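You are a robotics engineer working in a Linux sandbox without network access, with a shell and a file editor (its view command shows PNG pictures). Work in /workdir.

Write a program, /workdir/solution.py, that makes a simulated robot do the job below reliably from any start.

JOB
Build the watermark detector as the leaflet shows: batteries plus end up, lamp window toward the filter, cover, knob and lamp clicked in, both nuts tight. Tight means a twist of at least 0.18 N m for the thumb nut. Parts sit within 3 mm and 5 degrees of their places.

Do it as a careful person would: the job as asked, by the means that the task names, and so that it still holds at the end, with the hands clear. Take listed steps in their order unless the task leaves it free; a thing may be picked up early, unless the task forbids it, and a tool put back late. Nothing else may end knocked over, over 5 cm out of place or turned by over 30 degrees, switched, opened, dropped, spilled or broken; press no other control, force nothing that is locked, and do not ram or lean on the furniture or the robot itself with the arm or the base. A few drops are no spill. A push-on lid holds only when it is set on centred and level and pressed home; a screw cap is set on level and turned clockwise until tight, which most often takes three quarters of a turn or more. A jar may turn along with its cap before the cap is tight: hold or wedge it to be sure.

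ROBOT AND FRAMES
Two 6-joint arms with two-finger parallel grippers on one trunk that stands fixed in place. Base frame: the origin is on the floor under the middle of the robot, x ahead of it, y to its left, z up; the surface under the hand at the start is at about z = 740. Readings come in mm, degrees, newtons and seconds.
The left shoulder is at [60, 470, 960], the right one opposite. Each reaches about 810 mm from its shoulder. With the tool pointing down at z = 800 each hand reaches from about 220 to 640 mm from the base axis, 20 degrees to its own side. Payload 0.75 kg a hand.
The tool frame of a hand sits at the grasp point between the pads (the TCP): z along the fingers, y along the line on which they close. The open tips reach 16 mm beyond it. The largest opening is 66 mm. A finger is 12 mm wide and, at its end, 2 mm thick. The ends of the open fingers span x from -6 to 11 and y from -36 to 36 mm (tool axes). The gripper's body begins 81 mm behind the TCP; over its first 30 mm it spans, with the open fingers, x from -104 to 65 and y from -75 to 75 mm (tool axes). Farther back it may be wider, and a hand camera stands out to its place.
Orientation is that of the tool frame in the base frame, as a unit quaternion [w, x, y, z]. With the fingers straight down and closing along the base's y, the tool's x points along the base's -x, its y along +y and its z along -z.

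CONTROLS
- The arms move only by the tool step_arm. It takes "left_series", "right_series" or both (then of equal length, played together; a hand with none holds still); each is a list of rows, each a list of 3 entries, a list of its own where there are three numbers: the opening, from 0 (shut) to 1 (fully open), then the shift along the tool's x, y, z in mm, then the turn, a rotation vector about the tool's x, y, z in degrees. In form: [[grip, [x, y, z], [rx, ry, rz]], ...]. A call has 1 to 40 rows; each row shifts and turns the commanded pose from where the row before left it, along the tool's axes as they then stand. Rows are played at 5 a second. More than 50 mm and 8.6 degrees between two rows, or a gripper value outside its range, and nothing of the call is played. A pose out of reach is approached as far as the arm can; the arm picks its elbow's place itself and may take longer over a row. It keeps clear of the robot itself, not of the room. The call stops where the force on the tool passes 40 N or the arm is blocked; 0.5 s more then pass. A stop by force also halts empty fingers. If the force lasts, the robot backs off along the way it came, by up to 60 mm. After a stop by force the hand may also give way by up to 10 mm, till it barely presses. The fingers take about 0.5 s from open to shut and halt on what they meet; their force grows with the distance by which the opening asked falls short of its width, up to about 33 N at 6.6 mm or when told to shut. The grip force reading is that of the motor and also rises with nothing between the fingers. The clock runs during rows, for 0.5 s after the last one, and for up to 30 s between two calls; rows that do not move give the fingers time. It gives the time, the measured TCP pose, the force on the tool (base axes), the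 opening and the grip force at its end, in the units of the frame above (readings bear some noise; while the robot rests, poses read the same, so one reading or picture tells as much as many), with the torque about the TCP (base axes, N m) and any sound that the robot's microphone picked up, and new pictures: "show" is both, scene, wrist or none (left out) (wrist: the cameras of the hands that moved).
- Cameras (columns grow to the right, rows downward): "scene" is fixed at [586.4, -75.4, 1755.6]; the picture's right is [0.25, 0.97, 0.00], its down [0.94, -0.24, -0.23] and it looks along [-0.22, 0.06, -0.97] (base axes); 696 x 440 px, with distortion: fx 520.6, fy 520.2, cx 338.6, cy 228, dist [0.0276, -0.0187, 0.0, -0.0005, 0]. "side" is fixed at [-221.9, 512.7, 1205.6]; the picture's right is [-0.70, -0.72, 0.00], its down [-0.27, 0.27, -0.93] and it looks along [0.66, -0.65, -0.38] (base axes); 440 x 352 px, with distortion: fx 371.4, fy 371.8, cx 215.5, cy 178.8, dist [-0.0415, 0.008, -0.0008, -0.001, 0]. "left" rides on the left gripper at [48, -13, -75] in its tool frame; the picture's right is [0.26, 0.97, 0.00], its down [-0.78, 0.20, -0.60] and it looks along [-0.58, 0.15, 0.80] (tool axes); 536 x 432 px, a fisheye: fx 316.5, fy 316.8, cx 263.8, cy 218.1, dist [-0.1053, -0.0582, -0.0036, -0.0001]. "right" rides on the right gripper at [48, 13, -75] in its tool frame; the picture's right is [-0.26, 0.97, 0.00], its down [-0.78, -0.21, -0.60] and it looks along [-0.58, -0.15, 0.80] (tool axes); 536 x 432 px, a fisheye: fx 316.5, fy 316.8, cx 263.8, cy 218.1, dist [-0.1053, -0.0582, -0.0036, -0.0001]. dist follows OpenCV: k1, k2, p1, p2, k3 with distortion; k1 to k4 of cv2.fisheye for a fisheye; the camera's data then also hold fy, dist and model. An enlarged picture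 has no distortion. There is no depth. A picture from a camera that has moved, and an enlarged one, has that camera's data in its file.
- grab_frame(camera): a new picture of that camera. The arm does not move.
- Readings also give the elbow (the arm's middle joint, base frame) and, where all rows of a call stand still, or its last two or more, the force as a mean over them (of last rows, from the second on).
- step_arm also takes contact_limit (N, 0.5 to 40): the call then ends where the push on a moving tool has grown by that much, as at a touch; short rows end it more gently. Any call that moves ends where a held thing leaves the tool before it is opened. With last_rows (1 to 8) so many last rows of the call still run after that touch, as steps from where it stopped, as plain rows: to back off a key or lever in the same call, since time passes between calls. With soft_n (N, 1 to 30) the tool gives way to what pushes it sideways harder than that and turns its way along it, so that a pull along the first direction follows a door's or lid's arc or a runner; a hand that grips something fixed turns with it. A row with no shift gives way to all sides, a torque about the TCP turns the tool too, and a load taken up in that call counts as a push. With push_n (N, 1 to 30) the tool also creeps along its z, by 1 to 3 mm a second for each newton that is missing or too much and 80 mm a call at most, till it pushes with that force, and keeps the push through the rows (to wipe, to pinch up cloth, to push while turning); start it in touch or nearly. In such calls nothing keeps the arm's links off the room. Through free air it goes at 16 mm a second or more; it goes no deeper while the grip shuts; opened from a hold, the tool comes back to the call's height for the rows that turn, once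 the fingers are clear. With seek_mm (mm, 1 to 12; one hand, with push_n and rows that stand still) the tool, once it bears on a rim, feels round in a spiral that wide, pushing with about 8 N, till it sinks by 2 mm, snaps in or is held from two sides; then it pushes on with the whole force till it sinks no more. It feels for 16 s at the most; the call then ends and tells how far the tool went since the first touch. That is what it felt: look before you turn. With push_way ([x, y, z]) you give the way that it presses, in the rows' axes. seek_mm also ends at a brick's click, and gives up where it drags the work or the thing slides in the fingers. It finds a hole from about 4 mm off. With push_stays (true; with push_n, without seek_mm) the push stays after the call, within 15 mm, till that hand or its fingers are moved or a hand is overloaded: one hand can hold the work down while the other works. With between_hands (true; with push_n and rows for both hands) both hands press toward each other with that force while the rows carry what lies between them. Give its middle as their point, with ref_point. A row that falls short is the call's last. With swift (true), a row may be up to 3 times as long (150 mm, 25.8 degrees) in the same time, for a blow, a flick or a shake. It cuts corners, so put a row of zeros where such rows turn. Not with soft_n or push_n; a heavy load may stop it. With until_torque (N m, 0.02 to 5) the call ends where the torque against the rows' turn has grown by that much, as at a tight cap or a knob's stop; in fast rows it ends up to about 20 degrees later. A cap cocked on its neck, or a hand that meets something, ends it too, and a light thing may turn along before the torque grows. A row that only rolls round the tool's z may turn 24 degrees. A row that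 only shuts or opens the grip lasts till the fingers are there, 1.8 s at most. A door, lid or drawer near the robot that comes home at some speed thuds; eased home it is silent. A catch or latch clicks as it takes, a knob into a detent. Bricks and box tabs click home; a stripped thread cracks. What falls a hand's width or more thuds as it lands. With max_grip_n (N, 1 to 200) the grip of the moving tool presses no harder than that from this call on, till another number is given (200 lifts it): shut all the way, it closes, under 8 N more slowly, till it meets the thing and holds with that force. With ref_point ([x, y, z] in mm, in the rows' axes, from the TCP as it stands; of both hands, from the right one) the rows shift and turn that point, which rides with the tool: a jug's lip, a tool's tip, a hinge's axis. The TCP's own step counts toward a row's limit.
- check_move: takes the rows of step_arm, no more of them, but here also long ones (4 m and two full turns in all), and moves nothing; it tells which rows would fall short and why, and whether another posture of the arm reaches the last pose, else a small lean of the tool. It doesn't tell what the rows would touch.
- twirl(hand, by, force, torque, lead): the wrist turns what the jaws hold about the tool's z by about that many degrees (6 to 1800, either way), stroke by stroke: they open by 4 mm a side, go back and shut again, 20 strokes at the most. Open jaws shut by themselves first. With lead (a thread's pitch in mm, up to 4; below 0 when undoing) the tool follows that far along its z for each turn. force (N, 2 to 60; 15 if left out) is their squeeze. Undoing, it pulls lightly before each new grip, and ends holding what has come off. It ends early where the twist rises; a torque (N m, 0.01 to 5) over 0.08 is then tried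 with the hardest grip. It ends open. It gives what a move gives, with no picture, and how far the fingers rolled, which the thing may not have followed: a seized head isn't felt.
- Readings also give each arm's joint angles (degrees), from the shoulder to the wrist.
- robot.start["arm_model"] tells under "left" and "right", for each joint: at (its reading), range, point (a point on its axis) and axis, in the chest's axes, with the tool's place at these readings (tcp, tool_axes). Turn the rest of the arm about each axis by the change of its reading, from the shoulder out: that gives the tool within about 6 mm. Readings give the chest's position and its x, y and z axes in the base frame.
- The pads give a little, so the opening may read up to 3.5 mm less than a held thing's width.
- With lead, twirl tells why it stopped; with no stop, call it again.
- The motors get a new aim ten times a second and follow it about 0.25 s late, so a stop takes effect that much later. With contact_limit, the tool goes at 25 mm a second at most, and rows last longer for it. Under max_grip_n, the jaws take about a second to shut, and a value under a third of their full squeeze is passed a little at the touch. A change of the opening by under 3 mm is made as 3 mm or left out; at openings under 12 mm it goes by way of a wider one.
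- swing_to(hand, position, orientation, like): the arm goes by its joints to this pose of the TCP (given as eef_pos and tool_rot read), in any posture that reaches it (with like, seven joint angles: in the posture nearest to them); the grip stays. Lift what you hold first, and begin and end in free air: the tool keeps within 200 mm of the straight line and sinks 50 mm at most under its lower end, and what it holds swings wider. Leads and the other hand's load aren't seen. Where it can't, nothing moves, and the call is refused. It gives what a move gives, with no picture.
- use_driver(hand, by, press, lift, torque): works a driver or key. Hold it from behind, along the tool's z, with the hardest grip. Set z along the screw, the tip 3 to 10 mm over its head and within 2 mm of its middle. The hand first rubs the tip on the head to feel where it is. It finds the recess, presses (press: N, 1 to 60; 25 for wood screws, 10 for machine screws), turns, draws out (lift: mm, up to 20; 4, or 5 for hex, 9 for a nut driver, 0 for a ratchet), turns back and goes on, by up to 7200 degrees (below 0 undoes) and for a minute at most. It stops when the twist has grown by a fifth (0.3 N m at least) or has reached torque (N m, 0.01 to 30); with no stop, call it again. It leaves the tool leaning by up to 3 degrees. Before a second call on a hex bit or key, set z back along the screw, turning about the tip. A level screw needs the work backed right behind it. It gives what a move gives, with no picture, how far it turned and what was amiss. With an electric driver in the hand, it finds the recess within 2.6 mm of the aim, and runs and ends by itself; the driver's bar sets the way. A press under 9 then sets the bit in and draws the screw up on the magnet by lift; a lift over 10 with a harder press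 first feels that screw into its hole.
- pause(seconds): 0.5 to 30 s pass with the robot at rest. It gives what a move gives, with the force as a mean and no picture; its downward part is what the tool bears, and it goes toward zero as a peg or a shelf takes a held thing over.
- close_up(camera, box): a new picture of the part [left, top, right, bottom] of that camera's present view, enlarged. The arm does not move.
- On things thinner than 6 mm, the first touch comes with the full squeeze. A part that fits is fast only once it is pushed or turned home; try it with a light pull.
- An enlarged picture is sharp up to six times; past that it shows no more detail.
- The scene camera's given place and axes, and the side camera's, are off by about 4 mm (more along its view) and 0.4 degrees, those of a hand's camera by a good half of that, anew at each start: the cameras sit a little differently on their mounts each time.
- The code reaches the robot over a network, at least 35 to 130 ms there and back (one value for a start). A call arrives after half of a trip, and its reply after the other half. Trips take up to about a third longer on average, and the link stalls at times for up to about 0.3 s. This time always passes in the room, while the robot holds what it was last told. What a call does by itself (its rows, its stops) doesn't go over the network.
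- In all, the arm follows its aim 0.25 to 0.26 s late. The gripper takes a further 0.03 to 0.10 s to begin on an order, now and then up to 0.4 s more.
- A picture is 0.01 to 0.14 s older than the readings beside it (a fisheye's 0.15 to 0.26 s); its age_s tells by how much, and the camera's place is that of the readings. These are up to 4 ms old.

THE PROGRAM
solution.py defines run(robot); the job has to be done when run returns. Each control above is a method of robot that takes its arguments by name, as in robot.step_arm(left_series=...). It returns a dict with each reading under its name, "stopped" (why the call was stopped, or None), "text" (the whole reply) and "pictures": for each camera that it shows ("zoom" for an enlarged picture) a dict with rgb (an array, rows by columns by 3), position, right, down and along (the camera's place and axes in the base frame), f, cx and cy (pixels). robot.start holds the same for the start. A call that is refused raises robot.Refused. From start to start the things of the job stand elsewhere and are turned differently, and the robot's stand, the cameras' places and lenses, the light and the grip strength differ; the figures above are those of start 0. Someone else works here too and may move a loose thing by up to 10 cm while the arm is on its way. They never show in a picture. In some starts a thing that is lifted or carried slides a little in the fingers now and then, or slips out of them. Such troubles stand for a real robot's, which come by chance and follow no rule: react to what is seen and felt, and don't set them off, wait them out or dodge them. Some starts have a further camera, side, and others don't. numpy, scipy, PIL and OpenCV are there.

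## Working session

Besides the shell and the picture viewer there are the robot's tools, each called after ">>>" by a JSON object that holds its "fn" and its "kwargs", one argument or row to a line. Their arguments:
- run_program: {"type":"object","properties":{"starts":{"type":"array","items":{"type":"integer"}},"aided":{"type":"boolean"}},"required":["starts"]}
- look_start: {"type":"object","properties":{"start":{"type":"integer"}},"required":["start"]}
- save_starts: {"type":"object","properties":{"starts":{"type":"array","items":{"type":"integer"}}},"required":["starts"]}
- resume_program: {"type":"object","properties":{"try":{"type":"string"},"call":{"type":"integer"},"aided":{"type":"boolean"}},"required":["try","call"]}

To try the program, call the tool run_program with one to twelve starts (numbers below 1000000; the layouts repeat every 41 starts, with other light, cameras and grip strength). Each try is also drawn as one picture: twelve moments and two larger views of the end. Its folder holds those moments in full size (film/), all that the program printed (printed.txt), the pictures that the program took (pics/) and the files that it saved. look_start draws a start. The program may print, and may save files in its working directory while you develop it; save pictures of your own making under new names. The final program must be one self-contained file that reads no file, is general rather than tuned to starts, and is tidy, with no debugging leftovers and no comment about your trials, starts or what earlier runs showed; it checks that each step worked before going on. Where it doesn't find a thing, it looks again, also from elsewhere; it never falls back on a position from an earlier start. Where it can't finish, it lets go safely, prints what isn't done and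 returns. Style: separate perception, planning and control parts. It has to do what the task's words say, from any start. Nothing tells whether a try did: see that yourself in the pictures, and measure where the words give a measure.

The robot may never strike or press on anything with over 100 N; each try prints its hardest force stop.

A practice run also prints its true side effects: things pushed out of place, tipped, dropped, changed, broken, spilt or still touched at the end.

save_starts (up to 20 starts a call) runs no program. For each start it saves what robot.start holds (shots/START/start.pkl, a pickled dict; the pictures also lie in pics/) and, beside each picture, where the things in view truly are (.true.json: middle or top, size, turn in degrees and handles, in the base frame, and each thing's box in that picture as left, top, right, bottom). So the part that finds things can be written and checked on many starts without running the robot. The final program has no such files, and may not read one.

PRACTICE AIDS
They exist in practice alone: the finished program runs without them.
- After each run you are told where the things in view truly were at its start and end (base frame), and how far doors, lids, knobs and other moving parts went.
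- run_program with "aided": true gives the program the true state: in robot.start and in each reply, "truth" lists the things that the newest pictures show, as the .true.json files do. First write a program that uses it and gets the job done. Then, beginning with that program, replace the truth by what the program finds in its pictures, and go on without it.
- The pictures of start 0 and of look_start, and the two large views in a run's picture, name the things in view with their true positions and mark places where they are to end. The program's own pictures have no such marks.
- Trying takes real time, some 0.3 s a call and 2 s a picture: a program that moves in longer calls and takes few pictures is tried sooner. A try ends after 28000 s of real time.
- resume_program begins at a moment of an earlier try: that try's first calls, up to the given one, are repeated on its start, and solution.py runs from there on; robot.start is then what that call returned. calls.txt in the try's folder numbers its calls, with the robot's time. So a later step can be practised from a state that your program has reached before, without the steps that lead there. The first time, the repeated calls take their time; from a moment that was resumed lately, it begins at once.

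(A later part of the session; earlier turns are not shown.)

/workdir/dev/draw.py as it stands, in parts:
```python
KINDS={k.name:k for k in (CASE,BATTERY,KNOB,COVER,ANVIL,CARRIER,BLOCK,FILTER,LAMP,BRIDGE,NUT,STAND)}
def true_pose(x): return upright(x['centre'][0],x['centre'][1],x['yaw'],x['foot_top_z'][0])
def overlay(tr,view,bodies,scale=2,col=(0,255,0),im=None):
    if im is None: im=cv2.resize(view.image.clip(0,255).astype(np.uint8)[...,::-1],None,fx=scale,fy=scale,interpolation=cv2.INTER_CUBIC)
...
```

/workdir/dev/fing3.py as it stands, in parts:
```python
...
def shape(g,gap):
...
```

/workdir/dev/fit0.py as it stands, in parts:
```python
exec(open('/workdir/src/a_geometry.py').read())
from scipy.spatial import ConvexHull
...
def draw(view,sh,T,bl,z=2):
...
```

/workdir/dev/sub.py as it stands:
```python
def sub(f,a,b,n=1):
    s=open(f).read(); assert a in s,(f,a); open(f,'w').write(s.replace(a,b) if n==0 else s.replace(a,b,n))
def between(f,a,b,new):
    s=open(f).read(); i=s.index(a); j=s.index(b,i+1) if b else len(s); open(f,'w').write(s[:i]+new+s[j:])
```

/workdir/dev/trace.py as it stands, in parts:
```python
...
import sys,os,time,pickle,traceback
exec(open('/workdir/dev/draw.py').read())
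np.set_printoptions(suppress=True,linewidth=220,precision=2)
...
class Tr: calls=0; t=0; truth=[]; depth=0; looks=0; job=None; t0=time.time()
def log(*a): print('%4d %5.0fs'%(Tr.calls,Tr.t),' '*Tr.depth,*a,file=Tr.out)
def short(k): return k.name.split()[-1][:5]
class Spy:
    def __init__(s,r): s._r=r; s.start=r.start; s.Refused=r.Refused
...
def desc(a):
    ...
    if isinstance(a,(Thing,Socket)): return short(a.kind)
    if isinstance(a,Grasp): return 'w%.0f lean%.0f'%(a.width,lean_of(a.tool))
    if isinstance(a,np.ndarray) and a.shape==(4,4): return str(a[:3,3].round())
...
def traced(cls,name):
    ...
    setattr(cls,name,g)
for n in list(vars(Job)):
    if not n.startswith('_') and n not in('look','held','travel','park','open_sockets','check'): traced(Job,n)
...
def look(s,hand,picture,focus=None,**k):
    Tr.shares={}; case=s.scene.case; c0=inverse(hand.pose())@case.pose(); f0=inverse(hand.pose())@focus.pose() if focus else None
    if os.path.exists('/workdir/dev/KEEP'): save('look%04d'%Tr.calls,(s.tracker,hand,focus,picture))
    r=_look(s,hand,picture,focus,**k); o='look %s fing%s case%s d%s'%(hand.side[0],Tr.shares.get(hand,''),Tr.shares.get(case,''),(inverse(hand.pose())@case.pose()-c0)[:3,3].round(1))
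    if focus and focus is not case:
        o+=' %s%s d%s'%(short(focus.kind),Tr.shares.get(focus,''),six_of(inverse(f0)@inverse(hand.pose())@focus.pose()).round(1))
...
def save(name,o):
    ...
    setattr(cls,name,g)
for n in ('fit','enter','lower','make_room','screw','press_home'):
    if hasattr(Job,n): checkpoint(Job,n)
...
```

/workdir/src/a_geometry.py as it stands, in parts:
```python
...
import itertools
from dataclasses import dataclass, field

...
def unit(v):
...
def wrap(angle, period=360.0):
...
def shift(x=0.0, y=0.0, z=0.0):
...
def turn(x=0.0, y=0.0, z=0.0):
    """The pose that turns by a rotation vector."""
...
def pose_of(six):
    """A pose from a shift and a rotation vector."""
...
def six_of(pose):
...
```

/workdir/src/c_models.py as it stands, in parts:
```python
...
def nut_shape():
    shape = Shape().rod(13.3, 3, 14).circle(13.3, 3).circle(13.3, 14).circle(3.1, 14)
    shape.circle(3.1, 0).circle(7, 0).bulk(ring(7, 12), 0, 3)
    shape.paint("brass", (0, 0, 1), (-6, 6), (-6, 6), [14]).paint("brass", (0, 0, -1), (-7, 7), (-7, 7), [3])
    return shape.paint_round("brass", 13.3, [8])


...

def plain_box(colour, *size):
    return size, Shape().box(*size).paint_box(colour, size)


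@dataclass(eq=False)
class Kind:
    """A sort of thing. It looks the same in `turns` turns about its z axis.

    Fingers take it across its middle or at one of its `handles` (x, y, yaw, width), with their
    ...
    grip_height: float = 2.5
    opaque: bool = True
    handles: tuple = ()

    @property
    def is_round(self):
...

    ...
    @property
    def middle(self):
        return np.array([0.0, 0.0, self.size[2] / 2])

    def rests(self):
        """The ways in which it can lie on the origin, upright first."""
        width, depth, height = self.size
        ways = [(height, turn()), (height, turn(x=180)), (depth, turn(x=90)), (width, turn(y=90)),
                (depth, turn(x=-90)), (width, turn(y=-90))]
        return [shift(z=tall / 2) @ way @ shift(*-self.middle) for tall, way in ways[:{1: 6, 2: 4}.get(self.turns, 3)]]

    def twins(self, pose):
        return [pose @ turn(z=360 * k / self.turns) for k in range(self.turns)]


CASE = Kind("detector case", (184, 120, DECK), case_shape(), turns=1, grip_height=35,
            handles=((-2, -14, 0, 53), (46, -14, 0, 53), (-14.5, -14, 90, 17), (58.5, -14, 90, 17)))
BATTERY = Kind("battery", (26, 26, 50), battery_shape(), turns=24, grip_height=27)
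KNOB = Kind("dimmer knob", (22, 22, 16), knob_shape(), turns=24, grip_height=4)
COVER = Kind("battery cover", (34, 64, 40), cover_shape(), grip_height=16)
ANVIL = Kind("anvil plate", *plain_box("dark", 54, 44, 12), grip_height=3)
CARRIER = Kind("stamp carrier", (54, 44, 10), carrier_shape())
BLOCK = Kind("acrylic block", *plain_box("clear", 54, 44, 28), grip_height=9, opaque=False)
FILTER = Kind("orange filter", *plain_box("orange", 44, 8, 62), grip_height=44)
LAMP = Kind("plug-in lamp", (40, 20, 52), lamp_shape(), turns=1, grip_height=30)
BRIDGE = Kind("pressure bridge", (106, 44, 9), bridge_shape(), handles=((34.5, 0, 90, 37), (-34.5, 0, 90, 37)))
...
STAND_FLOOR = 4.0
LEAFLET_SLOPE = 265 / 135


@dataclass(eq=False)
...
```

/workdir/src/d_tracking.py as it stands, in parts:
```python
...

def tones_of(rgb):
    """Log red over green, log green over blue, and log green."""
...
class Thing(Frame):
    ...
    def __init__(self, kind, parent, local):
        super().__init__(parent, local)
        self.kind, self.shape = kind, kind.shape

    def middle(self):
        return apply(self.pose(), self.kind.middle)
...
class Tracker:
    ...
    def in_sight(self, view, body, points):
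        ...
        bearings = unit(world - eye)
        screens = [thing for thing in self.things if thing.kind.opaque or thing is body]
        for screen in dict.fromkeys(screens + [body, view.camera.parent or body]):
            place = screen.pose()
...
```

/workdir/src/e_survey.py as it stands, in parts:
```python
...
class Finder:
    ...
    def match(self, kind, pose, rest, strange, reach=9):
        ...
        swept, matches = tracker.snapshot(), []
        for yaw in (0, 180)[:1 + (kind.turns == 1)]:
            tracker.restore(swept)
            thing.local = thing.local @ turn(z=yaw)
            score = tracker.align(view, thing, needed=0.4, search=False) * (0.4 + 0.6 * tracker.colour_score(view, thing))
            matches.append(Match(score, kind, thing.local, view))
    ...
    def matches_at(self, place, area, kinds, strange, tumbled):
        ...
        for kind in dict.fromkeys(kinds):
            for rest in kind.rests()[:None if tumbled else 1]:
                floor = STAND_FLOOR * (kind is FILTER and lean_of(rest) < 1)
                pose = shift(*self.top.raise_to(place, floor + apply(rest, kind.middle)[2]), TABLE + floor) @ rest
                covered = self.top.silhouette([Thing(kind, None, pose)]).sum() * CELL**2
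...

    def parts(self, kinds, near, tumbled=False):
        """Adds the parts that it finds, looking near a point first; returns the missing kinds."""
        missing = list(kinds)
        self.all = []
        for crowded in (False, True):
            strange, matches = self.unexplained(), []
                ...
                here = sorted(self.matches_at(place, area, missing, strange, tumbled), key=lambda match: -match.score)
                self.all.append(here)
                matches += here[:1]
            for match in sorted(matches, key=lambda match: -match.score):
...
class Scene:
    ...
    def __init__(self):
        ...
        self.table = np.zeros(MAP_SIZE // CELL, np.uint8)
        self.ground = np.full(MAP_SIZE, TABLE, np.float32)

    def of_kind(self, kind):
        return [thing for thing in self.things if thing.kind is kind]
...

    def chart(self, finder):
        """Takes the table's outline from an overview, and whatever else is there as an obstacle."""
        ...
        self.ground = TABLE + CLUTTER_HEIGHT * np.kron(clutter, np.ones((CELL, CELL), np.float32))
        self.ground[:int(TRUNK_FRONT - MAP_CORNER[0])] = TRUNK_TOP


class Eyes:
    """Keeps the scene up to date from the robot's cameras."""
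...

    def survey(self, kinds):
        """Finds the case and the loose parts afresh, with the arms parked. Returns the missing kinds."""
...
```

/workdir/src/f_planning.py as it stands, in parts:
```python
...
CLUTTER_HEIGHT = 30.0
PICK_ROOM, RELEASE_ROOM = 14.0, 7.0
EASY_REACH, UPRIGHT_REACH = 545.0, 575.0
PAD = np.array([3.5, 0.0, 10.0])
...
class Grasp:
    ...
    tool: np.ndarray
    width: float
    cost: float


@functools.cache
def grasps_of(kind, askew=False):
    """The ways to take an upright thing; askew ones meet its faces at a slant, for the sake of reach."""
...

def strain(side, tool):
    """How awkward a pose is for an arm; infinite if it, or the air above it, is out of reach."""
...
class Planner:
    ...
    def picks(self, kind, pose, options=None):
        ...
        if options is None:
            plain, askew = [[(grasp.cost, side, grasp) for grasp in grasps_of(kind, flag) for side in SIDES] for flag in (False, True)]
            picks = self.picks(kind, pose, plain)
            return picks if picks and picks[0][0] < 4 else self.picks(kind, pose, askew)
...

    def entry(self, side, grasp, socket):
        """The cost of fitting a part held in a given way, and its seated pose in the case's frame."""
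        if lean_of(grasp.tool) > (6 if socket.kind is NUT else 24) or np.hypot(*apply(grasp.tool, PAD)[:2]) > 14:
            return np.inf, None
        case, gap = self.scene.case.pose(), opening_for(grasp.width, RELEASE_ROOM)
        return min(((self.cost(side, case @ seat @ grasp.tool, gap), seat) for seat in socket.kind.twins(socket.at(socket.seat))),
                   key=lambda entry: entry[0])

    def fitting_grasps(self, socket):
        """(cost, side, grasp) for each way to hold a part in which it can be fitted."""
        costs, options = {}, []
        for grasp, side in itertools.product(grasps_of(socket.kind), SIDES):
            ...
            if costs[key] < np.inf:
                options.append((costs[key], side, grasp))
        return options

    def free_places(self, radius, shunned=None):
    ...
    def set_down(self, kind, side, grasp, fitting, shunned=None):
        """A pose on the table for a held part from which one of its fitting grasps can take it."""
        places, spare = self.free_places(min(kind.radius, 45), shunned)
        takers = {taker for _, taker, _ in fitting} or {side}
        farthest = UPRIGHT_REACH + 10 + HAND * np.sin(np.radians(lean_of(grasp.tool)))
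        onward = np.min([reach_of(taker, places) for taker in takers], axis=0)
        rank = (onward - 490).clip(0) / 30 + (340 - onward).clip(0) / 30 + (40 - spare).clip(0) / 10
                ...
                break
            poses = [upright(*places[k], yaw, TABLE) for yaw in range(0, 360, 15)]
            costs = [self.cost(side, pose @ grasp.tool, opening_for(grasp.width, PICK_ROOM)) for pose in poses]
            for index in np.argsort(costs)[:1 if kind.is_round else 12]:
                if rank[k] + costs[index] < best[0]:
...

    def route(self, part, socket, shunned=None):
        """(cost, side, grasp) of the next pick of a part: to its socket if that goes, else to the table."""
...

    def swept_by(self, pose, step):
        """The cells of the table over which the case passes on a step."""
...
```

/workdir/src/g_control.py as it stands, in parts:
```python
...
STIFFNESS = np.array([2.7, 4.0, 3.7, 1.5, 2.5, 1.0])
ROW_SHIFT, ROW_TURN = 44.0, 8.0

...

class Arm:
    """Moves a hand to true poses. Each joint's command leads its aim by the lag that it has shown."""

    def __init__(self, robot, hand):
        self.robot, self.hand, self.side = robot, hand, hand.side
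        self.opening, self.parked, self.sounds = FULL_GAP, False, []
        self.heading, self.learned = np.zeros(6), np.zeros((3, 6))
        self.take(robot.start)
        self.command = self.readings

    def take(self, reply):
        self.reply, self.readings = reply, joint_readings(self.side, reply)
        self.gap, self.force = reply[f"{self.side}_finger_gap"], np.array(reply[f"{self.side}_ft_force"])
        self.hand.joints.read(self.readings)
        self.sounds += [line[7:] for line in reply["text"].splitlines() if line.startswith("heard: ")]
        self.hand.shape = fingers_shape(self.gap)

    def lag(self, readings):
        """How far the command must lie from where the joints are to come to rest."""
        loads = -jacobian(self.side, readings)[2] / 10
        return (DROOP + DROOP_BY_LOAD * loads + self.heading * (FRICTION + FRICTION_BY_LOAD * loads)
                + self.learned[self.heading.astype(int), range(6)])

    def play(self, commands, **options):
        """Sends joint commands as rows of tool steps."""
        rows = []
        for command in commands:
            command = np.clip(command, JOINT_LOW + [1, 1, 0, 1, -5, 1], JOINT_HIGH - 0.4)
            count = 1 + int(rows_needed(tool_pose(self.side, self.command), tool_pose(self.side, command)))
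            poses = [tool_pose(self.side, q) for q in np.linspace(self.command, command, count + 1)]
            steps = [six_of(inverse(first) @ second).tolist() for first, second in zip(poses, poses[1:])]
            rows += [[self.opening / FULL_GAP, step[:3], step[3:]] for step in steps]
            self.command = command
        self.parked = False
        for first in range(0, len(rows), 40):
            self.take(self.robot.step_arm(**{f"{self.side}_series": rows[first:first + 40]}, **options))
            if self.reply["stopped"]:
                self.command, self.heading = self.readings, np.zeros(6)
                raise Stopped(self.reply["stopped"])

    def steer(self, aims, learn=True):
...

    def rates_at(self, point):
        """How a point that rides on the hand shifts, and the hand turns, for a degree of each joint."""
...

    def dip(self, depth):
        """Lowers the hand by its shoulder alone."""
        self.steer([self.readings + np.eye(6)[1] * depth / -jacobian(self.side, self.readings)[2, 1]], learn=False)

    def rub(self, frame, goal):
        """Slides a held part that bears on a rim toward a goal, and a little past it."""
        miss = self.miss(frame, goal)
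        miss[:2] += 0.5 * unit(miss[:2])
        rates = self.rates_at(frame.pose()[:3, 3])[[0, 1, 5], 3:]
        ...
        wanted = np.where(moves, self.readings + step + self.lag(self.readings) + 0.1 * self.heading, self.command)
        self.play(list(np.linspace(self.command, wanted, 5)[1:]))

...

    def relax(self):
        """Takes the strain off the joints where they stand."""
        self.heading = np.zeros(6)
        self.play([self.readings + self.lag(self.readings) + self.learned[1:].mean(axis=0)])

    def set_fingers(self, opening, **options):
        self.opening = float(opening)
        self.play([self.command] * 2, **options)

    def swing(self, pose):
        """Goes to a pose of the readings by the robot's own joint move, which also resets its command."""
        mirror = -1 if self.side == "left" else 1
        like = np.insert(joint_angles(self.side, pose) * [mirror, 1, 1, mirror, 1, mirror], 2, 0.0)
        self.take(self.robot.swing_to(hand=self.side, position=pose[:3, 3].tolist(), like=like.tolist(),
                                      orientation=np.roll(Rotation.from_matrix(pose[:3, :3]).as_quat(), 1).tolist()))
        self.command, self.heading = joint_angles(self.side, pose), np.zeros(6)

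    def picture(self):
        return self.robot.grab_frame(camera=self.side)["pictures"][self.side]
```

```bash
cd /workdir
grep -E "foot_top" runs/015_start11/out.txt | head -11 | sed -E "s/.*'yaw': ([-0-9.]+).*\[([0-9.]+), 8.*/\1:\2/" | tr '\n' ' '
python3 - <<'EOF'
import sys; sys.path.insert(0,'/workdir/dev')
from sub import *
sub('src/a_geometry.py','import dataclass, field','import dataclass')
f='src/c_models.py'
sub(f,'rod(13.3, 3, 14).circle(13.3, 3).circle(13.3, 14)','rod(13.5, 3, 14).circle(13.5, 3).circle(13.6, 14)')
sub(f,'"brass", 13.3','"brass", 13.5')
sub(f,'    opaque: bool = True\n','')
sub(f,', opaque=False','')
between(f,'    def rests(self):','    def twins(','''    def rests(self):
        """The ways in which it can lie on the origin: upright, upside down, and on its sides."""
        width, depth, height = self.size
        ways = [(height, turn()), (height, turn(x=180)), (depth, turn(x=90)), (width, turn(y=90)),
                (depth, turn(x=-90)), (width, turn(y=-90))]
        return [shift(z=tall / 2) @ way @ shift(*-self.middle) for tall, way in ways]

    def distinct_rests(self):
        """Those of its rests that can be told apart."""
        return self.rests()[:{1: 6, 2: 4}.get(self.turns, 3)]

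    def way_of(self, pose):
        """The number of the rest that a pose is nearest to."""
        return int(np.argmax([rest[2, :3] @ pose[2, :3] for rest in self.rests()]))

    def flips(self, pose):
        """A pose, and those after half a turn about each axis through the middle."""
        return [pose @ shift(*self.middle) @ way @ shift(*-self.middle)
                for way in (turn(), turn(z=180), turn(x=180), turn(y=180))]

''')
sub(f,'''        return self.rests()[:{1: 6, 2: 4}.get(self.turns, 3)]
''','''        rests = self.rests()[:{1: 6, 2: 4}.get(self.turns, 3)]
        return rests[:1] + rests[2:] if self.plain else rests
''')
sub(f,'    handles: tuple = ()\n','    handles: tuple = ()\n    plain: bool = False\n')
between(f,'def plain_box(','@dataclass(eq=False)\nclass Kind','')
sub(f,'CASE = Kind(','''def plain_box(name, colour, size, grip_height):
    return Kind(name, size, Shape().box(*size).paint_box(colour, size), grip_height=grip_height, plain=True)


CASE = Kind(''')
sub(f,'Kind("anvil plate", *plain_box("dark", 54, 44, 12), grip_height=3)','plain_box("anvil plate", "dark", (54, 44, 12), grip_height=3)')
sub(f,'Kind("acrylic block", *plain_box("clear", 54, 44, 28), grip_height=9)','plain_box("acrylic block", "clear", (54, 44, 28), grip_height=9)')
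sub(f,'Kind("orange filter", *plain_box("orange", 44, 8, 62), grip_height=44)','plain_box("orange filter", "orange", (44, 8, 62), grip_height=44)')
sub(f,'It looks the same in `turns` turns about its z axis.\n','It looks the same in `turns` turns about its z axis, and upside down if `plain`.\n')
sub(f,'LEAFLET_SLOPE = 265 / 135\n','LEAFLET_SLOPE = 265 / 135\nTHREAD_PITCH, THREAD_START = 1.0, 97.3\n')
f='src/d_tracking.py'
sub(f,'''        screens = [thing for thing in self.things if thing.kind.opaque or thing is body]
        for screen in dict.fromkeys(screens + [body''','''        for screen in dict.fromkeys(self.things + [body''')
sub(f,'''        self.kind, self.shape = kind, kind.shape
''','''        self.kind, self.shape = kind, kind.shape
        self.front_known = kind is not LAMP
''')
sub(f,'''    def middle(self):
        return apply(self.pose(), self.kind.middle)
''','''    def middle(self):
        return apply(self.pose(), self.kind.middle)

    def top(self):
        return apply(self.pose(), self.shape.corners())[:, 2].max()
''')
f='src/e_survey.py'
sub(f,'''        for yaw in (0, 180)[:1 + (kind.turns == 1)]:
            tracker.restore(swept)
            thing.local = thing.local @ turn(z=yaw)
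''','''        for yaw in (0, 180)[:1 + (kind.turns == 1 or lean_of(rest) > 1)]:
            tracker.restore(swept)
            thing.local = thing.local @ inverse(rest) @ turn(z=yaw) @ rest
''')
sub(f,'''            for rest in kind.rests()[:None if tumbled else 1]:
                floor = STAND_FLOOR * (kind is FILTER and lean_of(rest) < 1)
''','''            for rest in kind.distinct_rests()[:None if kind in tumbled else 1]:
                floor = STAND_FLOOR * (kind is FILTER and lean_of(rest) < 1 and all(
                    np.hypot(*(thing.middle()[:2] - place)) < 25 for thing in self.tracker.things if thing.kind is STAND))
''')
sub(f,'near, tumbled=False):','near, tumbled):')
sub(f,'        self.all = []\n','')
sub(f,'                self.all.append(here)\n','')
sub(f,'''        self.ground = np.full(MAP_SIZE, TABLE, np.float32)
''','''        self.ground = np.full(MAP_SIZE, TABLE, np.float32)
        self.stale, self.dropped = True, set()
''')
sub(f,'''class Eyes:''','''    def doubt(self, part):
        """Makes an obstacle of all the table to which a missing part may have been moved."""
        around = np.zeros_like(self.ground)
        fill(around, ring(100 + part.kind.radius, 24) + part.middle()[:2], part.top())
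        fill(around, apply(self.case.pose(), np.c_[centred(220, 156), np.zeros(4)]), 0)
        self.ground, self.stale = np.maximum(self.ground, around), True


class Eyes:''')
sub(f,'TRUNK_TOP\n\n\n    def doubt','TRUNK_TOP\n\n    def doubt')
between(f,'    def survey(',None,'''    def take_overview(self):
        self.overview = View(self.robot.grab_frame(camera="scene")["pictures"]["scene"], self.camera)
        self.enlargements = []
        return self.overview

    def survey(self, kinds):
        """Finds the case and the loose parts afresh, with the arms parked. Returns the missing kinds."""
        scene, tracker = self.scene, self.tracker
        in_stand = any(part.kind is FILTER and 2 < part.pose()[2, 3] - TABLE < 6 and lean_of(part.pose()) < 5
                       for part in scene.loose_parts())
        for thing in scene.loose_parts() + scene.of_kind(LEAFLET) + scene.of_kind(STAND) * in_stand:
            tracker.remove(thing)
        finder = Finder(tracker, self.take_overview(), self.enlarge)
        leaflet, case = finder.top.leaflet_pose(), finder.case()
        if leaflet is not None:
            tracker.add(Thing(LEAFLET, None, leaflet), on_table(5, 1))
        if case is None:
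            return [CASE]
        if scene.case is None:
            scene.case = finder.adopt(case)
        elif np.linalg.norm(six_of(inverse(scene.case.pose()) @ case.pose)) > 6:
            tracker.attach(scene.case, None, on_table(4, 1), case.pose)
        missing = finder.parts(kinds, case.pose[:2, 3], scene.dropped)
        missing = missing and finder.parts(missing, case.pose[:2, 3], missing)
        if not scene.of_kind(STAND):
            for part in scene.of_kind(FILTER):
                if lean_of(part.pose()) < 5:
                    tracker.add(Thing(STAND, None, shift(z=-STAND_FLOOR) @ part.pose()), on_table(8, 2))
        scene.chart(finder)
        scene.stale = False
        return missing

    def glance(self):
        """The things in whose places the scene camera now sees bare wood."""
        top, gone = TopView(self.take_overview(), self.scene.table), []
        for thing in self.scene.loose_parts() + [self.scene.case]:
            covered = cv2.erode(top.silhouette([thing]), disc(2)) > 0
            if top.bare[covered].sum() > 4 + covered.sum() * (0.2 if thing.kind is CASE else 0.6):
                gone.append(thing)
        return gone

    def face_lamp(self, view, lamp):
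        """Turns the lamp's model so that its window is on the face on which a view shows or leaves it."""
        window = np.array([(x, -10, z) for x in (-6, 0, 6) for z in (40, 44)], float)
        wall, votes = window - [0, 0, 16], []
        poses = LAMP.flips(lamp.local)
        for pose in poses:
            lamp.local = pose
            sight = unit((inverse(lamp.pose()) @ view.camera.pose())[:3, 3] - window.mean(axis=0))
            if sight[1] < -0.25 and self.tracker.in_sight(view, lamp, np.r_[window, wall]).all():
                yellow = [np.median(tones_of(view.colours_at(apply(lamp.pose(), points)))[:, 1]) for points in (window, wall)]
                votes.append(1 if yellow[0] > yellow[1] + 0.2 else -1)
            else:
                votes.append(0)
        lamp.local = poses[np.argmax(votes)]
        lamp.front_known |= any(votes[:2]) or 1 in votes

    def look(self, hand, picture, focus=None):
        """Corrects everything in a hand's picture. Returns the things that it shows."""
        scene, tracker, view = self.scene, self.tracker, View(picture, hand.camera)
        tracker.renew_play(hand)
        if not any(thing.parent is hand for thing in scene.things):
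            tracker.align(view, hand, needed=0.7)
        seen = set()
        if tracker.align(view, scene.case, on_table(0.3, 0.1), 0.7) or tracker.align(view, scene.case, on_table(6, 3), 0.65):
            seen.add(scene.case)
        for thing in scene.fitted_parts()[::-1] + scene.loose_parts() + scene.of_kind(STAND):
            if thing is not focus and np.linalg.norm(thing.middle() - hand.camera.pose()[:3, 3]) < 330:
                if tracker.align(view, thing, on_table(0.1, 0.1) if thing.parent else on_table(0.3, 0.3), 0.75):
                    seen.update(thing.chain())
        if focus not in (None, scene.case):
            flat = focus.parent is None and abs(focus.pose()[2, :3]).max() > 0.999
            doubts = [on_table(1, 1), on_table(7, 10)] if flat else [in_space(0.5, 0.8), in_space(3, 7)]
            if tracker.align(view, focus, doubts[0], 0.7) or tracker.align(view, focus, doubts[1], 0.6):
                seen.add(focus)
                if focus.kind is LAMP:
                    self.face_lamp(view, focus)
        return seen
''')
sub(f,'''    def chart(self''','''    def fitted_parts(self):
        return [thing for thing in self.things if self.case and thing.parent is self.case]

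    def chart(self''')
sub('src/d_tracking.py','def tones_of(','''def in_space(spread, twist):
    """The doubt about a thing that may shift and turn in all ways."""
    return [spread] * 3 + [twist] * 3


def tones_of(''')
EOF
```

```text
131.0:837.0 -155.0:836.0 -94.0:835.0 -34.0:834.0 25.0:834.0 84.0:833.0 143.0:832.0 -155.0:831.0 -115.0:830.0 128.0:830.0 93.0:818.0 
```

```bash
cd /workdir && python3 - <<'EOF'
import sys; sys.path.insert(0,'/workdir/dev')
from sub import *
f='src/f_planning.py'
between(f,'@functools.cache\ndef grasps_of','def strain(','''@dataclass
class Route:
    """The next pick of a part; it leads to its socket if `direct`, else to another place on the table."""
    part: Thing
    cost: float
    side: str
    grasp: Grasp
    direct: bool


@functools.cache
def grasps_of(kind, way=0, askew=False):
    """The ways to take a thing in one of its rests; askew ones meet its faces at a slant, for the sake of reach."""
    rest = kind.rests()[way]
    length, depth, tall = abs(rest[:3, :3]) @ kind.size
    handles = [(0, 0, 0, depth), (0, 0, 90, length), *kind.handles * (way < 2)]
    if kind.is_round and way < 2:
        handles = [(0, 0, yaw, length) for yaw in range(0, 180, 15)]
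    height, widest = kind.grip_height, FULL_GAP - 8
    tilts = (0, 10, -10, 20, -20, 30, -30, 40, -40, 50) + (35, -35, 45, -45, 55, 60) * askew
    if way:
        height, widest = max(2.5, tall / 2 - 7), FULL_GAP - 1
        tilts = (0, 20, -20, -36, -40, -44, -48, 40, 44, 48, 52)
    cants = (0, 9, -9, 16, -16)[:5 if askew and tall > 25 else 1]
    skews = (0, 9, -9, 18, -18)[:5 if askew and not kind.is_round else 1]
    pad = PAD * [0.3 if kind is NUT else 1, 1, 1]
    grasps = []
    for (x, y, yaw, width), flip, tilt, cant, skew in itertools.product(handles, (0, 180), tilts, cants, skews):
        width += 0.5 * (abs(cant) + abs(skew))
        if width < widest:
            tool = upright(x, y, yaw + flip + skew, 0) @ turn(x=cant) @ turn(y=180 - tilt) @ shift(*-pad)
            tool[2, 3] += height - apply(tool, [(-0.8, 0, TIP), (9.2, 0, TIP)])[:, 2].min()
            cost = (tilt / 20) ** 2 + (abs(cant) + abs(skew)) / 5 + np.hypot(x, y) / 15 + max(0, width - 48) / 6
            grasps.append(Grasp(inverse(rest) @ tool, width, cost))
    return grasps


def landing_way(kind, grasp):
    """The most nearly upright rest in which a part can be set down from a grasp."""
    downs = [-(rest @ grasp.tool)[2, 2] for rest in kind.rests()]
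    return int(np.argmax([down + (down > 0.43) * (2 + rest[2, 2]) for down, rest in zip(downs, kind.rests())]))


@functools.cache
def righting_grasps(kind, way):
    """(cost, side, grasp) for each way to take a tumbled part that lets it be turned toward upright."""
    uprightness = [rest[2, 2] for rest in kind.rests()]
    grasps = [grasp for grasp in grasps_of(kind, way) if way and uprightness[landing_way(kind, grasp)] > uprightness[way] + 0.5]
    return sorted(((grasp.width / 30, side, grasp) for grasp in grasps for side in SIDES), key=lambda option: option[0])


''')
sub(f,'    width: float\n    cost: float\n','    width: float\n    cost: float = 0.0\n')
sub(f,'''            plain, askew = [[(grasp.cost, side, grasp) for grasp in grasps_of(kind, flag) for side in SIDES] for flag in (False, True)]
''','''            plain, askew = [[(grasp.cost, side, grasp) for grasp in grasps_of(kind, kind.way_of(pose), flag) for side in SIDES]
                            for flag in (False, True)]
''')
between(f,'    def entry(','    def fitting_grasps','''    def entry(self, side, grasp, socket):
        """The cost of fitting a part held in a given way, and its seated pose in the case's frame."""
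        steepest = {NUT: 5, FILTER: 36}.get(socket.kind, 26)
        if grasp.tool[2, 2] > -np.cos(np.radians(steepest)) or np.hypot(*apply(grasp.tool, PAD)[:2]) > 14:
            return np.inf, None
        case, gap = self.scene.case.pose(), opening_for(grasp.width, RELEASE_ROOM)
        seats = socket.kind.twins(socket.at(socket.seat))
        costs = [self.cost(side, case @ seat @ grasp.tool, gap) for seat in seats]
        return min(costs), seats[np.argmin(costs)]

''')
sub(f,'''                options.append((costs[key], side, grasp))
        return options
''','''                options.append((costs[key], side, grasp))
        return sorted(options, key=lambda option: option[0])
''')
sub(f,'''        """A pose on the table for a held part from which one of its fitting grasps can take it."""
''','''        """A pose on the table for a held part from which it can be righted, or taken by a fitting grasp."""
        way = landing_way(kind, grasp)
        rest, fitting = kind.rests()[way], righting_grasps(kind, way) or fitting
''')
sub(f,'lean_of(grasp.tool)))\n','lean_of(rest @ grasp.tool)))\n')
sub(f,'upright(*places[k], yaw, TABLE) for','upright(*places[k], yaw, TABLE) @ rest for')
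sub(f,'[:1 if kind.is_round else 12]','[:1 if kind.is_round and way < 2 else 12]')
between(f,'    def route(','    def swept_by(','''    def route(self, part, socket=None, shunned=None):
        """The best next pick of a part that is to go into a socket, or out of a shunned area; else None."""
        kind, pose = part.kind, part.pose()
        way, fitting = kind.way_of(pose), self.fitting_grasps(socket) if socket else []
        direct = [Route(part, *pick, True) for pick in self.picks(kind, pose, [] if way else fitting)[:1]]
        if direct and (direct[0].cost < fitting[0][0] + 4 or kind is FILTER):
            return direct[0]
        tried = set()
        for cost, side, grasp in self.picks(kind, pose, righting_grasps(kind, way)) + self.picks(kind, pose):
            key = side, grasp.width, tuple((pose @ grasp.tool)[2].round(2)), landing_way(kind, grasp)
            if key not in tried and len(tried) < 40 and self.set_down(kind, side, grasp, fitting, shunned) is not None:
                return Route(part, cost + 10, side, grasp, False)
            tried.add(key)
        return direct[0] if direct else None

    def viewpoint(self, point, bearing):
        """An arm and a tool pose in which its camera sees a point from about a bearing; else None."""
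        best = np.inf, None
        for side, swerve, tilt, distance in itertools.product(SIDES, (0, 25, -25, 50, -50), (0, 18, -15), (180, 240)):
            tool = turn(z=bearing + 180 + swerve) @ turn(y=180 + tilt)
            tool[:3, 3] = point - apply(tool @ pose_of(CAMERA_MOUNT[side]), [0, 0, distance])
            cost = strain(side, tool) + (swerve / 40) ** 2 + (tilt / 20) ** 2 + distance / 100
            if cost < best[0] and self.obstacles.headroom(tool, FULL_GAP, NO_LOAD) > 12:
                best = cost, (side, tool)
        return best[1]

    def stroke(self, side, socket):
        """The cost for an arm to turn a nut, the tool's pose, and the rolls between which it has room."""
        q = joint_angles(side, self.scene.case.pose() @ socket.at(socket.seat + 5 + TIP) @ turn(y=180))
        rolls, longest, run = range(-150, 151, 30), [], []
        for roll in rolls:
            run = run + [roll] if self.cost(side, tool_pose(side, [*q[:5], roll]), NUT_OPENING) < np.inf else []
            longest = max(longest, run, key=len)
        if len(longest) < 3:
            return np.inf, None, None
        cost = strain(side, tool_pose(side, [*q[:5], 0])) + (len(rolls) - len(longest)) / 3
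        return cost, tool_pose(side, [*q[:5], longest[0]]), (longest[0], longest[-1])

''')
sub(f,'PICK_ROOM, RELEASE_ROOM = 14.0, 7.0\n','PICK_ROOM, RELEASE_ROOM, NUT_OPENING = 14.0, 7.0, 40.0\nNO_LOAD = np.zeros((0, 3))\n')

f='src/g_control.py'
between(f,'class Arm:','    def rates_at(','''class Arm:
    """Moves a hand to true poses. Each joint's command leads its aim by that joint's droop and friction."""

    def __init__(self, robot, hand):
        self.robot, self.hand, self.side = robot, hand, hand.side
        self.opening, self.parked, self.clicks = FULL_GAP, False, 0
        self.sag = {-1: 0.0, 0: 0.0, 1: 0.0}
        self.take(robot.start)
        self.lose_command()

    def take(self, reply):
        self.reply, self.readings = reply, joint_readings(self.side, reply)
        self.gap = reply[f"{self.side}_finger_gap"]
        self.clicks += sum(line.startswith("heard") and ("snap" in line or "click" in line)
                           for line in reply["text"].splitlines())
        self.hand.joints.read(self.readings)
        self.hand.shape = fingers_shape(self.gap)

    def lose_command(self):
        """After a stop, the robot's command is only known to lie near the readings."""
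        self.command, self.heading, self.adrift = self.readings, np.zeros(6), True

    def lag(self, readings):
        """How far the command must lie from where the joints are to come to rest."""
        loads = -jacobian(self.side, readings)[2] / 10
        lag = DROOP + DROOP_BY_LOAD * loads + self.heading * (FRICTION + FRICTION_BY_LOAD * loads)
        return lag + SHOULDER_ONLY * self.sag[self.heading[1]]

    def send(self, steps, **options):
        rows = [[self.opening / FULL_GAP, step[:3].tolist(), step[3:].tolist()] for step in steps]
        self.parked = False
        for first in range(0, len(rows), 40):
            self.take(self.robot.step_arm(**{f"{self.side}_series": rows[first:first + 40]}, **options))
            if self.reply["stopped"]:
                self.lose_command()
                raise Stopped(self.reply["stopped"])

    def play(self, commands):
        """Sends joint commands as rows of tool steps."""
        steps = []
        for command in commands:
            command = np.clip(command, JOINT_LOW + [1, 1, 0, 1, -5, 1], JOINT_HIGH - 0.4)
            count = 1 + int(rows_needed(tool_pose(self.side, self.command), tool_pose(self.side, command)))
            poses = [tool_pose(self.side, q) for q in np.linspace(self.command, command, count + 1)]
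            steps += [six_of(inverse(first) @ second) for first, second in zip(poses, poses[1:])]
            self.command = command
        self.send(steps)

    def ease_to(self, command):
        self.play(np.linspace(self.command, command, 5)[1:])

    def steer(self, aims):
        """Takes the joints through a series of readings."""
        commands, anchor = [self.command], self.readings
        for aim in aims:
            moves = abs(aim - anchor) > 0.02
            self.heading = np.where(moves, np.sign(aim - anchor), self.heading)
            anchor = np.where(moves, aim, anchor)
            commands.append(np.where(moves, aim + self.lag(aim), commands[-1]))
        self.play(commands[1:] + commands[-1:])

    def move(self, poses, pace):
        """Goes through true tool poses, gently at both ends of the way."""
        stops = [self.readings] + [self.hand.readings_for(pose) for pose in poses]
        stops = np.concatenate([np.linspace(a, b, 2 + int(abs(a - b).max() / 4)) for a, b in zip(stops, stops[1:])])
        tools = [tool_pose(self.side, q) for q in stops]
        marks = np.cumsum([0] + [rows_needed(a, b) + 1e-9 for a, b in zip(tools, tools[1:])])
        count = int(np.ceil(marks[-1] / pace + min(3.0, 8 * marks[-1])))
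        speeds = np.minimum(np.minimum(np.arange(count), np.arange(count)[::-1]) + 0.6, 3)
        self.steer(np.array([np.interp(np.cumsum(speeds) / speeds.sum() * marks[-1], marks, joint) for joint in stops.T]).T)

    def learn_sag(self):
        """After a move through free air, corrects the shoulder's lag by the height that the hand missed."""
        rates = jacobian(self.side, self.readings)[2]
        miss = rates @ (self.command - self.readings - self.lag(self.readings)) / rates[1]
        self.sag[self.heading[1]] += 0.3 * np.clip(miss, -0.5, 0.5)

    def glide(self, pose, pace=0.3):
        """Goes to a true tool pose along a straight line."""
        start = self.hand.pose()
        step = six_of(inverse(start) @ pose)
        shares = np.linspace(0, 1, 2 + int(np.linalg.norm(step) / 10))[1:]
        self.move([start @ pose_of(share * step) for share in shares], pace)

    def rise(self, height):
        self.glide(shift(z=height) @ self.hand.pose())

''')
sub(f,'ROW_SHIFT, ROW_TURN','SHOULDER_ONLY = np.eye(6)[1]\nROW_SHIFT, ROW_TURN')
between(f,'    def dip(','    def rub(','''    def dip(self, depth):
        """Lowers the hand by its shoulder alone. Returns how far it sank."""
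        height = self.hand.pose()[2, 3]
        if depth > 0.3:
            self.steer([self.readings + SHOULDER_ONLY * depth / -jacobian(self.side, self.readings)[2, 1]])
        return height - self.hand.pose()[2, 3]

''')
sub(f,'self.play(list(np.linspace(self.command, wanted, 5)[1:]))','self.ease_to(wanted)',0)
between(f,'    def relax(','    def swing(','''    def relax(self):
        """Takes the strain off the joints where they stand."""
        self.heading = np.zeros(6)
        self.play([self.readings + self.lag(self.readings)])

    def roll(self, angle, pace, torque=None):
        """Rolls the hand by `pace` degrees a row. Returns how far, and whether the twist reached the torque."""
        count, start = int(np.ceil(abs(angle) / pace)), self.readings[5]
        self.command = self.command + [0, 0, 0, 0, 0, angle]
        try:
            self.send([np.array([0, 0, 0, 0, 0, angle / count]) for _ in range(count)], **({"until_torque": torque} if torque else {}))
        except Stopped as stop:
            if "torque" not in str(stop):
                raise
            self.relax()
            return self.readings[5] - start, True
        return self.readings[5] - start, False

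    def twist(self):
        """The torque about the vertical with which something resists a clockwise turn of the hand."""
        return self.reply[f"{self.side}_ft_torque"][2]

    def set_fingers(self, opening):
        self.opening = float(opening)
        self.play([self.command] * 2)

''')
sub(f,'self.command, self.heading = joint_angles(self.side, pose), np.zeros(6)','self.command, self.heading, self.adrift = joint_angles(self.side, pose), np.zeros(6), False')
EOF
cat > src/h_skills.py <<'EOF'
# ======================================================================================
# Control: what the hands can do under the eyes of their cameras
# ======================================================================================

SNUG_TORQUE, TIGHT_TORQUE = 0.15, 0.27


class Hands:
    """The skills of the two arms. One arm works at a time, while the other is parked."""

    def __init__(self, robot, scene, eyes):
        self.scene, self.tracker, self.eyes = scene, scene.tracker, eyes
        self.arms = {side: Arm(robot, hand) for side, hand in self.tracker.hands.items()}

    def look(self, arm, focus=None):
        return self.eyes.look(arm.hand, arm.picture(), focus)

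    def watch(self, arm, thing, shift_allowed=25, turn_allowed=30):
        """Looks at a thing that has to be about where it was."""
        before = thing.pose()
        seen = self.look(arm, thing)
        change = six_of(inverse(before) @ thing.pose())
        turned = np.linalg.norm(change[3:5] if thing.kind.is_round else change[3:])
        if thing not in seen or np.linalg.norm(change[:3]) > shift_allowed or turned > turn_allowed:
            raise Trouble(f"the {thing.kind.name} is not where it was")
        return seen

    def inspect(self, thing, bearing):
        """Looks at a thing from a bearing. Returns whether it was seen."""
        viewpoint = Planner(self.scene).viewpoint(thing.middle(), bearing)
        if viewpoint is None:
            return False
        arm = self.arms[viewpoint[0]]
        arm.opening = FULL_GAP
        self.travel(arm, viewpoint[1])
        return thing in self.look(arm, thing)

    def mind_table(self):
        """Keeps away from wherever a loose thing may have been moved meanwhile."""
        for thing in self.eyes.glance():
            if thing is self.scene.case:
                raise Trouble("the case has been moved")
            self.scene.doubt(thing)

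    def held(self, arm):
        return next((thing for thing in self.scene.things if thing.parent is arm.hand), None)

    def grasp_on(self, arm):
        return Grasp(inverse(self.held(arm).local), arm.gap + 1)

    def travel(self, arm, goal):
        """Takes a hand that is in free air to a pose, over all that stands between."""
        for other in self.arms.values():
            if other is not arm:
                self.park(other)
        if arm.adrift:
            arm.swing(tool_pose(arm.side, arm.command))
        part = self.held(arm)
        load = apply(part.local, skin_of(part.kind)) if part else NO_LOAD
        path = Planner(self.scene, part).path(arm.side, arm.hand.pose(), goal, max(arm.gap, arm.opening), load)
        if path is None:
            raise Trouble(f"the {arm.side} arm has no free path")
        arm.move(path, 0.55 if part else 0.8)
        arm.learn_sag()

    def park(self, arm):
        if not arm.parked:
            self.travel(arm, PARKED[arm.side])
            arm.parked = arm.adrift = True

    def fold_up(self):
        """Takes both arms from their start to where they leave the table in view."""
        for side, arm in self.arms.items():
            arm.swing(PARKED[side])
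            arm.parked = True

    def calibrate(self, arm):
        """Looks at the kit in a few postures, from which the tracker learns the arm's errors."""
        toward = self.scene.case.pose()[:2, 3] - SHOULDER[arm.side][:2]
        bearing = np.degrees(np.arctan2(toward[1], toward[0]))
        for radius, height, tilt, roll in ((440, 960, 15, 0), (510, 910, 0, 50), (510, 910, 0, -50)):
            place = SHOULDER[arm.side][:2] + unit(toward) * min(radius, np.hypot(*toward))
            self.travel(arm, upright(*place, bearing + roll, height) @ turn(y=180 - tilt))
            self.look(arm)

    def reach(self, arm, goal):
        """Brings an open hand that is near a pose exactly there."""
        for _ in range(3):
            if arm.hand.pose()[2, 3] < goal[2, 3] - 1.8:
                arm.glide(shift(z=5) @ goal)
            arm.trim(arm.hand, goal, (0.8, 1.5), 4)
            height = arm.hand.pose()[2, 3] - goal[2, 3]
            if height < 1.2:
                return
            arm.dip(height)
        if arm.hand.pose()[2, 3] > goal[2, 3] + 4:
            raise Trouble("the fingers bear on something")

    def grip(self, arm, thing, grasp):
        """Closes a hand on a thing."""
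        over = max(12.0, thing.top() + 4 - apply(thing.pose() @ grasp.tool, [0, 0, TIP])[2])
        arm.opening = opening_for(grasp.width, PICK_ROOM)
        self.travel(arm, shift(z=over + 22) @ thing.pose() @ grasp.tool)
        self.watch(arm, thing, 10, 12)
        arm.glide(shift(z=over) @ thing.pose() @ grasp.tool)
        arm.trim(arm.hand, shift(z=over) @ thing.pose() @ grasp.tool, ((arm.opening - grasp.width) / 4, 2.5), 5)
        arm.glide(shift(z=2) @ thing.pose() @ grasp.tool)
        self.look(arm, thing)
        self.reach(arm, thing.pose() @ grasp.tool)
        arm.set_fingers(0)
        if not max(2, grasp.width - 18) < arm.gap < grasp.width + 4:
            raise Trouble(f"the fingers missed the {thing.kind.name}")

    def take(self, route):
        """Grips a part, which rides on the hand from then on. Returns the arm."""
        arm = self.arms[route.side]
        self.grip(arm, route.part, route.grasp)
        self.tracker.attach(route.part, arm.hand, [1.0, 1.0, 0.5, 1.0, 1.0, 2.0])
        return arm

    def lift(self, arm):
        arm.rise(30)
        self.watch(arm, self.held(arm))
        self.mind_table()

    def lower(self, arm, goal):
        """Lowers a held part straight toward a goal, till it bears on something."""
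        part = self.held(arm)
        while (height := part.pose()[2, 3] - goal[2, 3]) > 3:
            step = min(height, 14)
            arm.glide(shift(z=height - step) @ goal @ inverse(part.local), 0.2)
            if part.pose()[2, 3] - goal[2, 3] > height - 0.4 * step:
                break
        for _ in range(5):
            if arm.dip(4) < 1.0:
                break

    def release(self, arm, parent, room):
        """Lets go of a part that now rests on the table (no parent) or on the case."""
        part = self.held(arm)
        self.tracker.attach(part, parent, in_space(1, 1.5))
        arm.relax()
        arm.set_fingers(opening_for(arm.gap + 1, room))
        arm.rise(part.top() + TIP + 18 - arm.hand.pose()[2, 3])

    def set_down(self, arm, socket=None, shunned=None):
        """Puts a held part on the table, where it can be taken for a socket or is out of a shunned area."""
        part = self.held(arm)
        planner = Planner(self.scene, part)
        for fitting in (planner.fitting_grasps(socket) if socket else [], []):
            goal = planner.set_down(part.kind, arm.side, self.grasp_on(arm), fitting, shunned)
            if goal is not None:
                break
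        else:
            raise Trouble(f"there is no room for the {part.kind.name}")
        self.travel(arm, shift(z=20) @ goal @ inverse(part.local))
        self.look(arm, part)
        self.lower(arm, goal)
        self.release(arm, None, PICK_ROOM)
        self.tracker.attach(part, None, on_table(2, 2), shift(*(part.pose() - goal)[:2, 3]) @ goal)
        self.watch(arm, part)

    def enter(self, arm, socket, seat):
        """Brings a held part's foot into the mouth of its socket."""
        part, case = self.held(arm), self.scene.case
        depth, leeway = (2.2, 2.5) if socket.mouth - socket.seat > 4 else (1.0, 1.0)

        def mouth(height=0.0):
            return case.pose() @ shift(z=socket.mouth - socket.seat + height) @ seat

        self.travel(arm, mouth(20) @ inverse(part.local))
        for _ in range(4):
            if case not in self.watch(arm, part):
                self.mind_table()
            arm.glide(mouth(6) @ inverse(part.local))
            self.watch(arm, part)
            arm.trim(part, mouth(), (0.4, 10 if part.kind.is_round else 0.4), 8)
            for _ in range(4):
                arm.dip(part.pose()[2, 3] - mouth(-5)[2, 3])
                self.watch(arm, part)
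                miss = (part.pose() - mouth())[:3, 3]
                if miss[2] < -depth and np.hypot(*miss[:2]) < leeway:
                    return
                arm.rub(part, mouth())
            arm.glide(mouth(16) @ inverse(part.local))
        raise Trouble(f"the {part.kind.name} does not go in")

    def push_home(self, arm, socket, seat):
        """Takes a held part from the mouth of its socket to its seat, and through its click."""
        part, case = self.held(arm), self.scene.case
        for last_try in (False, False, True):
            self.lower(arm, case.pose() @ seat)
            for force in (8, 14, 20, 25, 30):
                if socket.clicks and not arm.clicks:
                    arm.press(force)
            arm.relax()
            self.watch(arm, part)
            if self.scene.is_seated(part, socket) and (arm.clicks or last_try or not socket.clicks):
                return
            arm.rise(5)
            arm.trim(part, case.pose() @ seat, (0.4, 10 if part.kind.is_round else 0.4), 4)
        raise Trouble(f"the {part.kind.name} does not go home")

    def slide_case(self, step):
        """Draws the case over the table by one of its brackets."""
        case = self.scene.case
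        planner = Planner(self.scene, case)
        picks = planner.picks(CASE, shift(*step) @ case.pose(), Planner(self.scene).picks(CASE, case.pose()))
        if not picks:
            raise Trouble("the case cannot be moved within reach")
        _, side, grasp = picks[0]
        arm = self.arms[side]
        self.grip(arm, case, grasp)
        self.mind_table()
        if self.scene.stale:
            raise Trouble("something may lie in the case's way")
        start, before = arm.hand.pose(), case.pose()
        arm.glide(shift(*(step + 6 * unit(step))) @ start, 0.15)
        arm.relax()
        self.tracker.attach(case, None, on_table(4, 3), shift(*(arm.hand.pose() - start)[:2, 3]) @ before)
        arm.set_fingers(opening_for(grasp.width, PICK_ROOM))
        arm.rise(95)
        self.watch(arm, case)

    def go_to_nut(self, socket):
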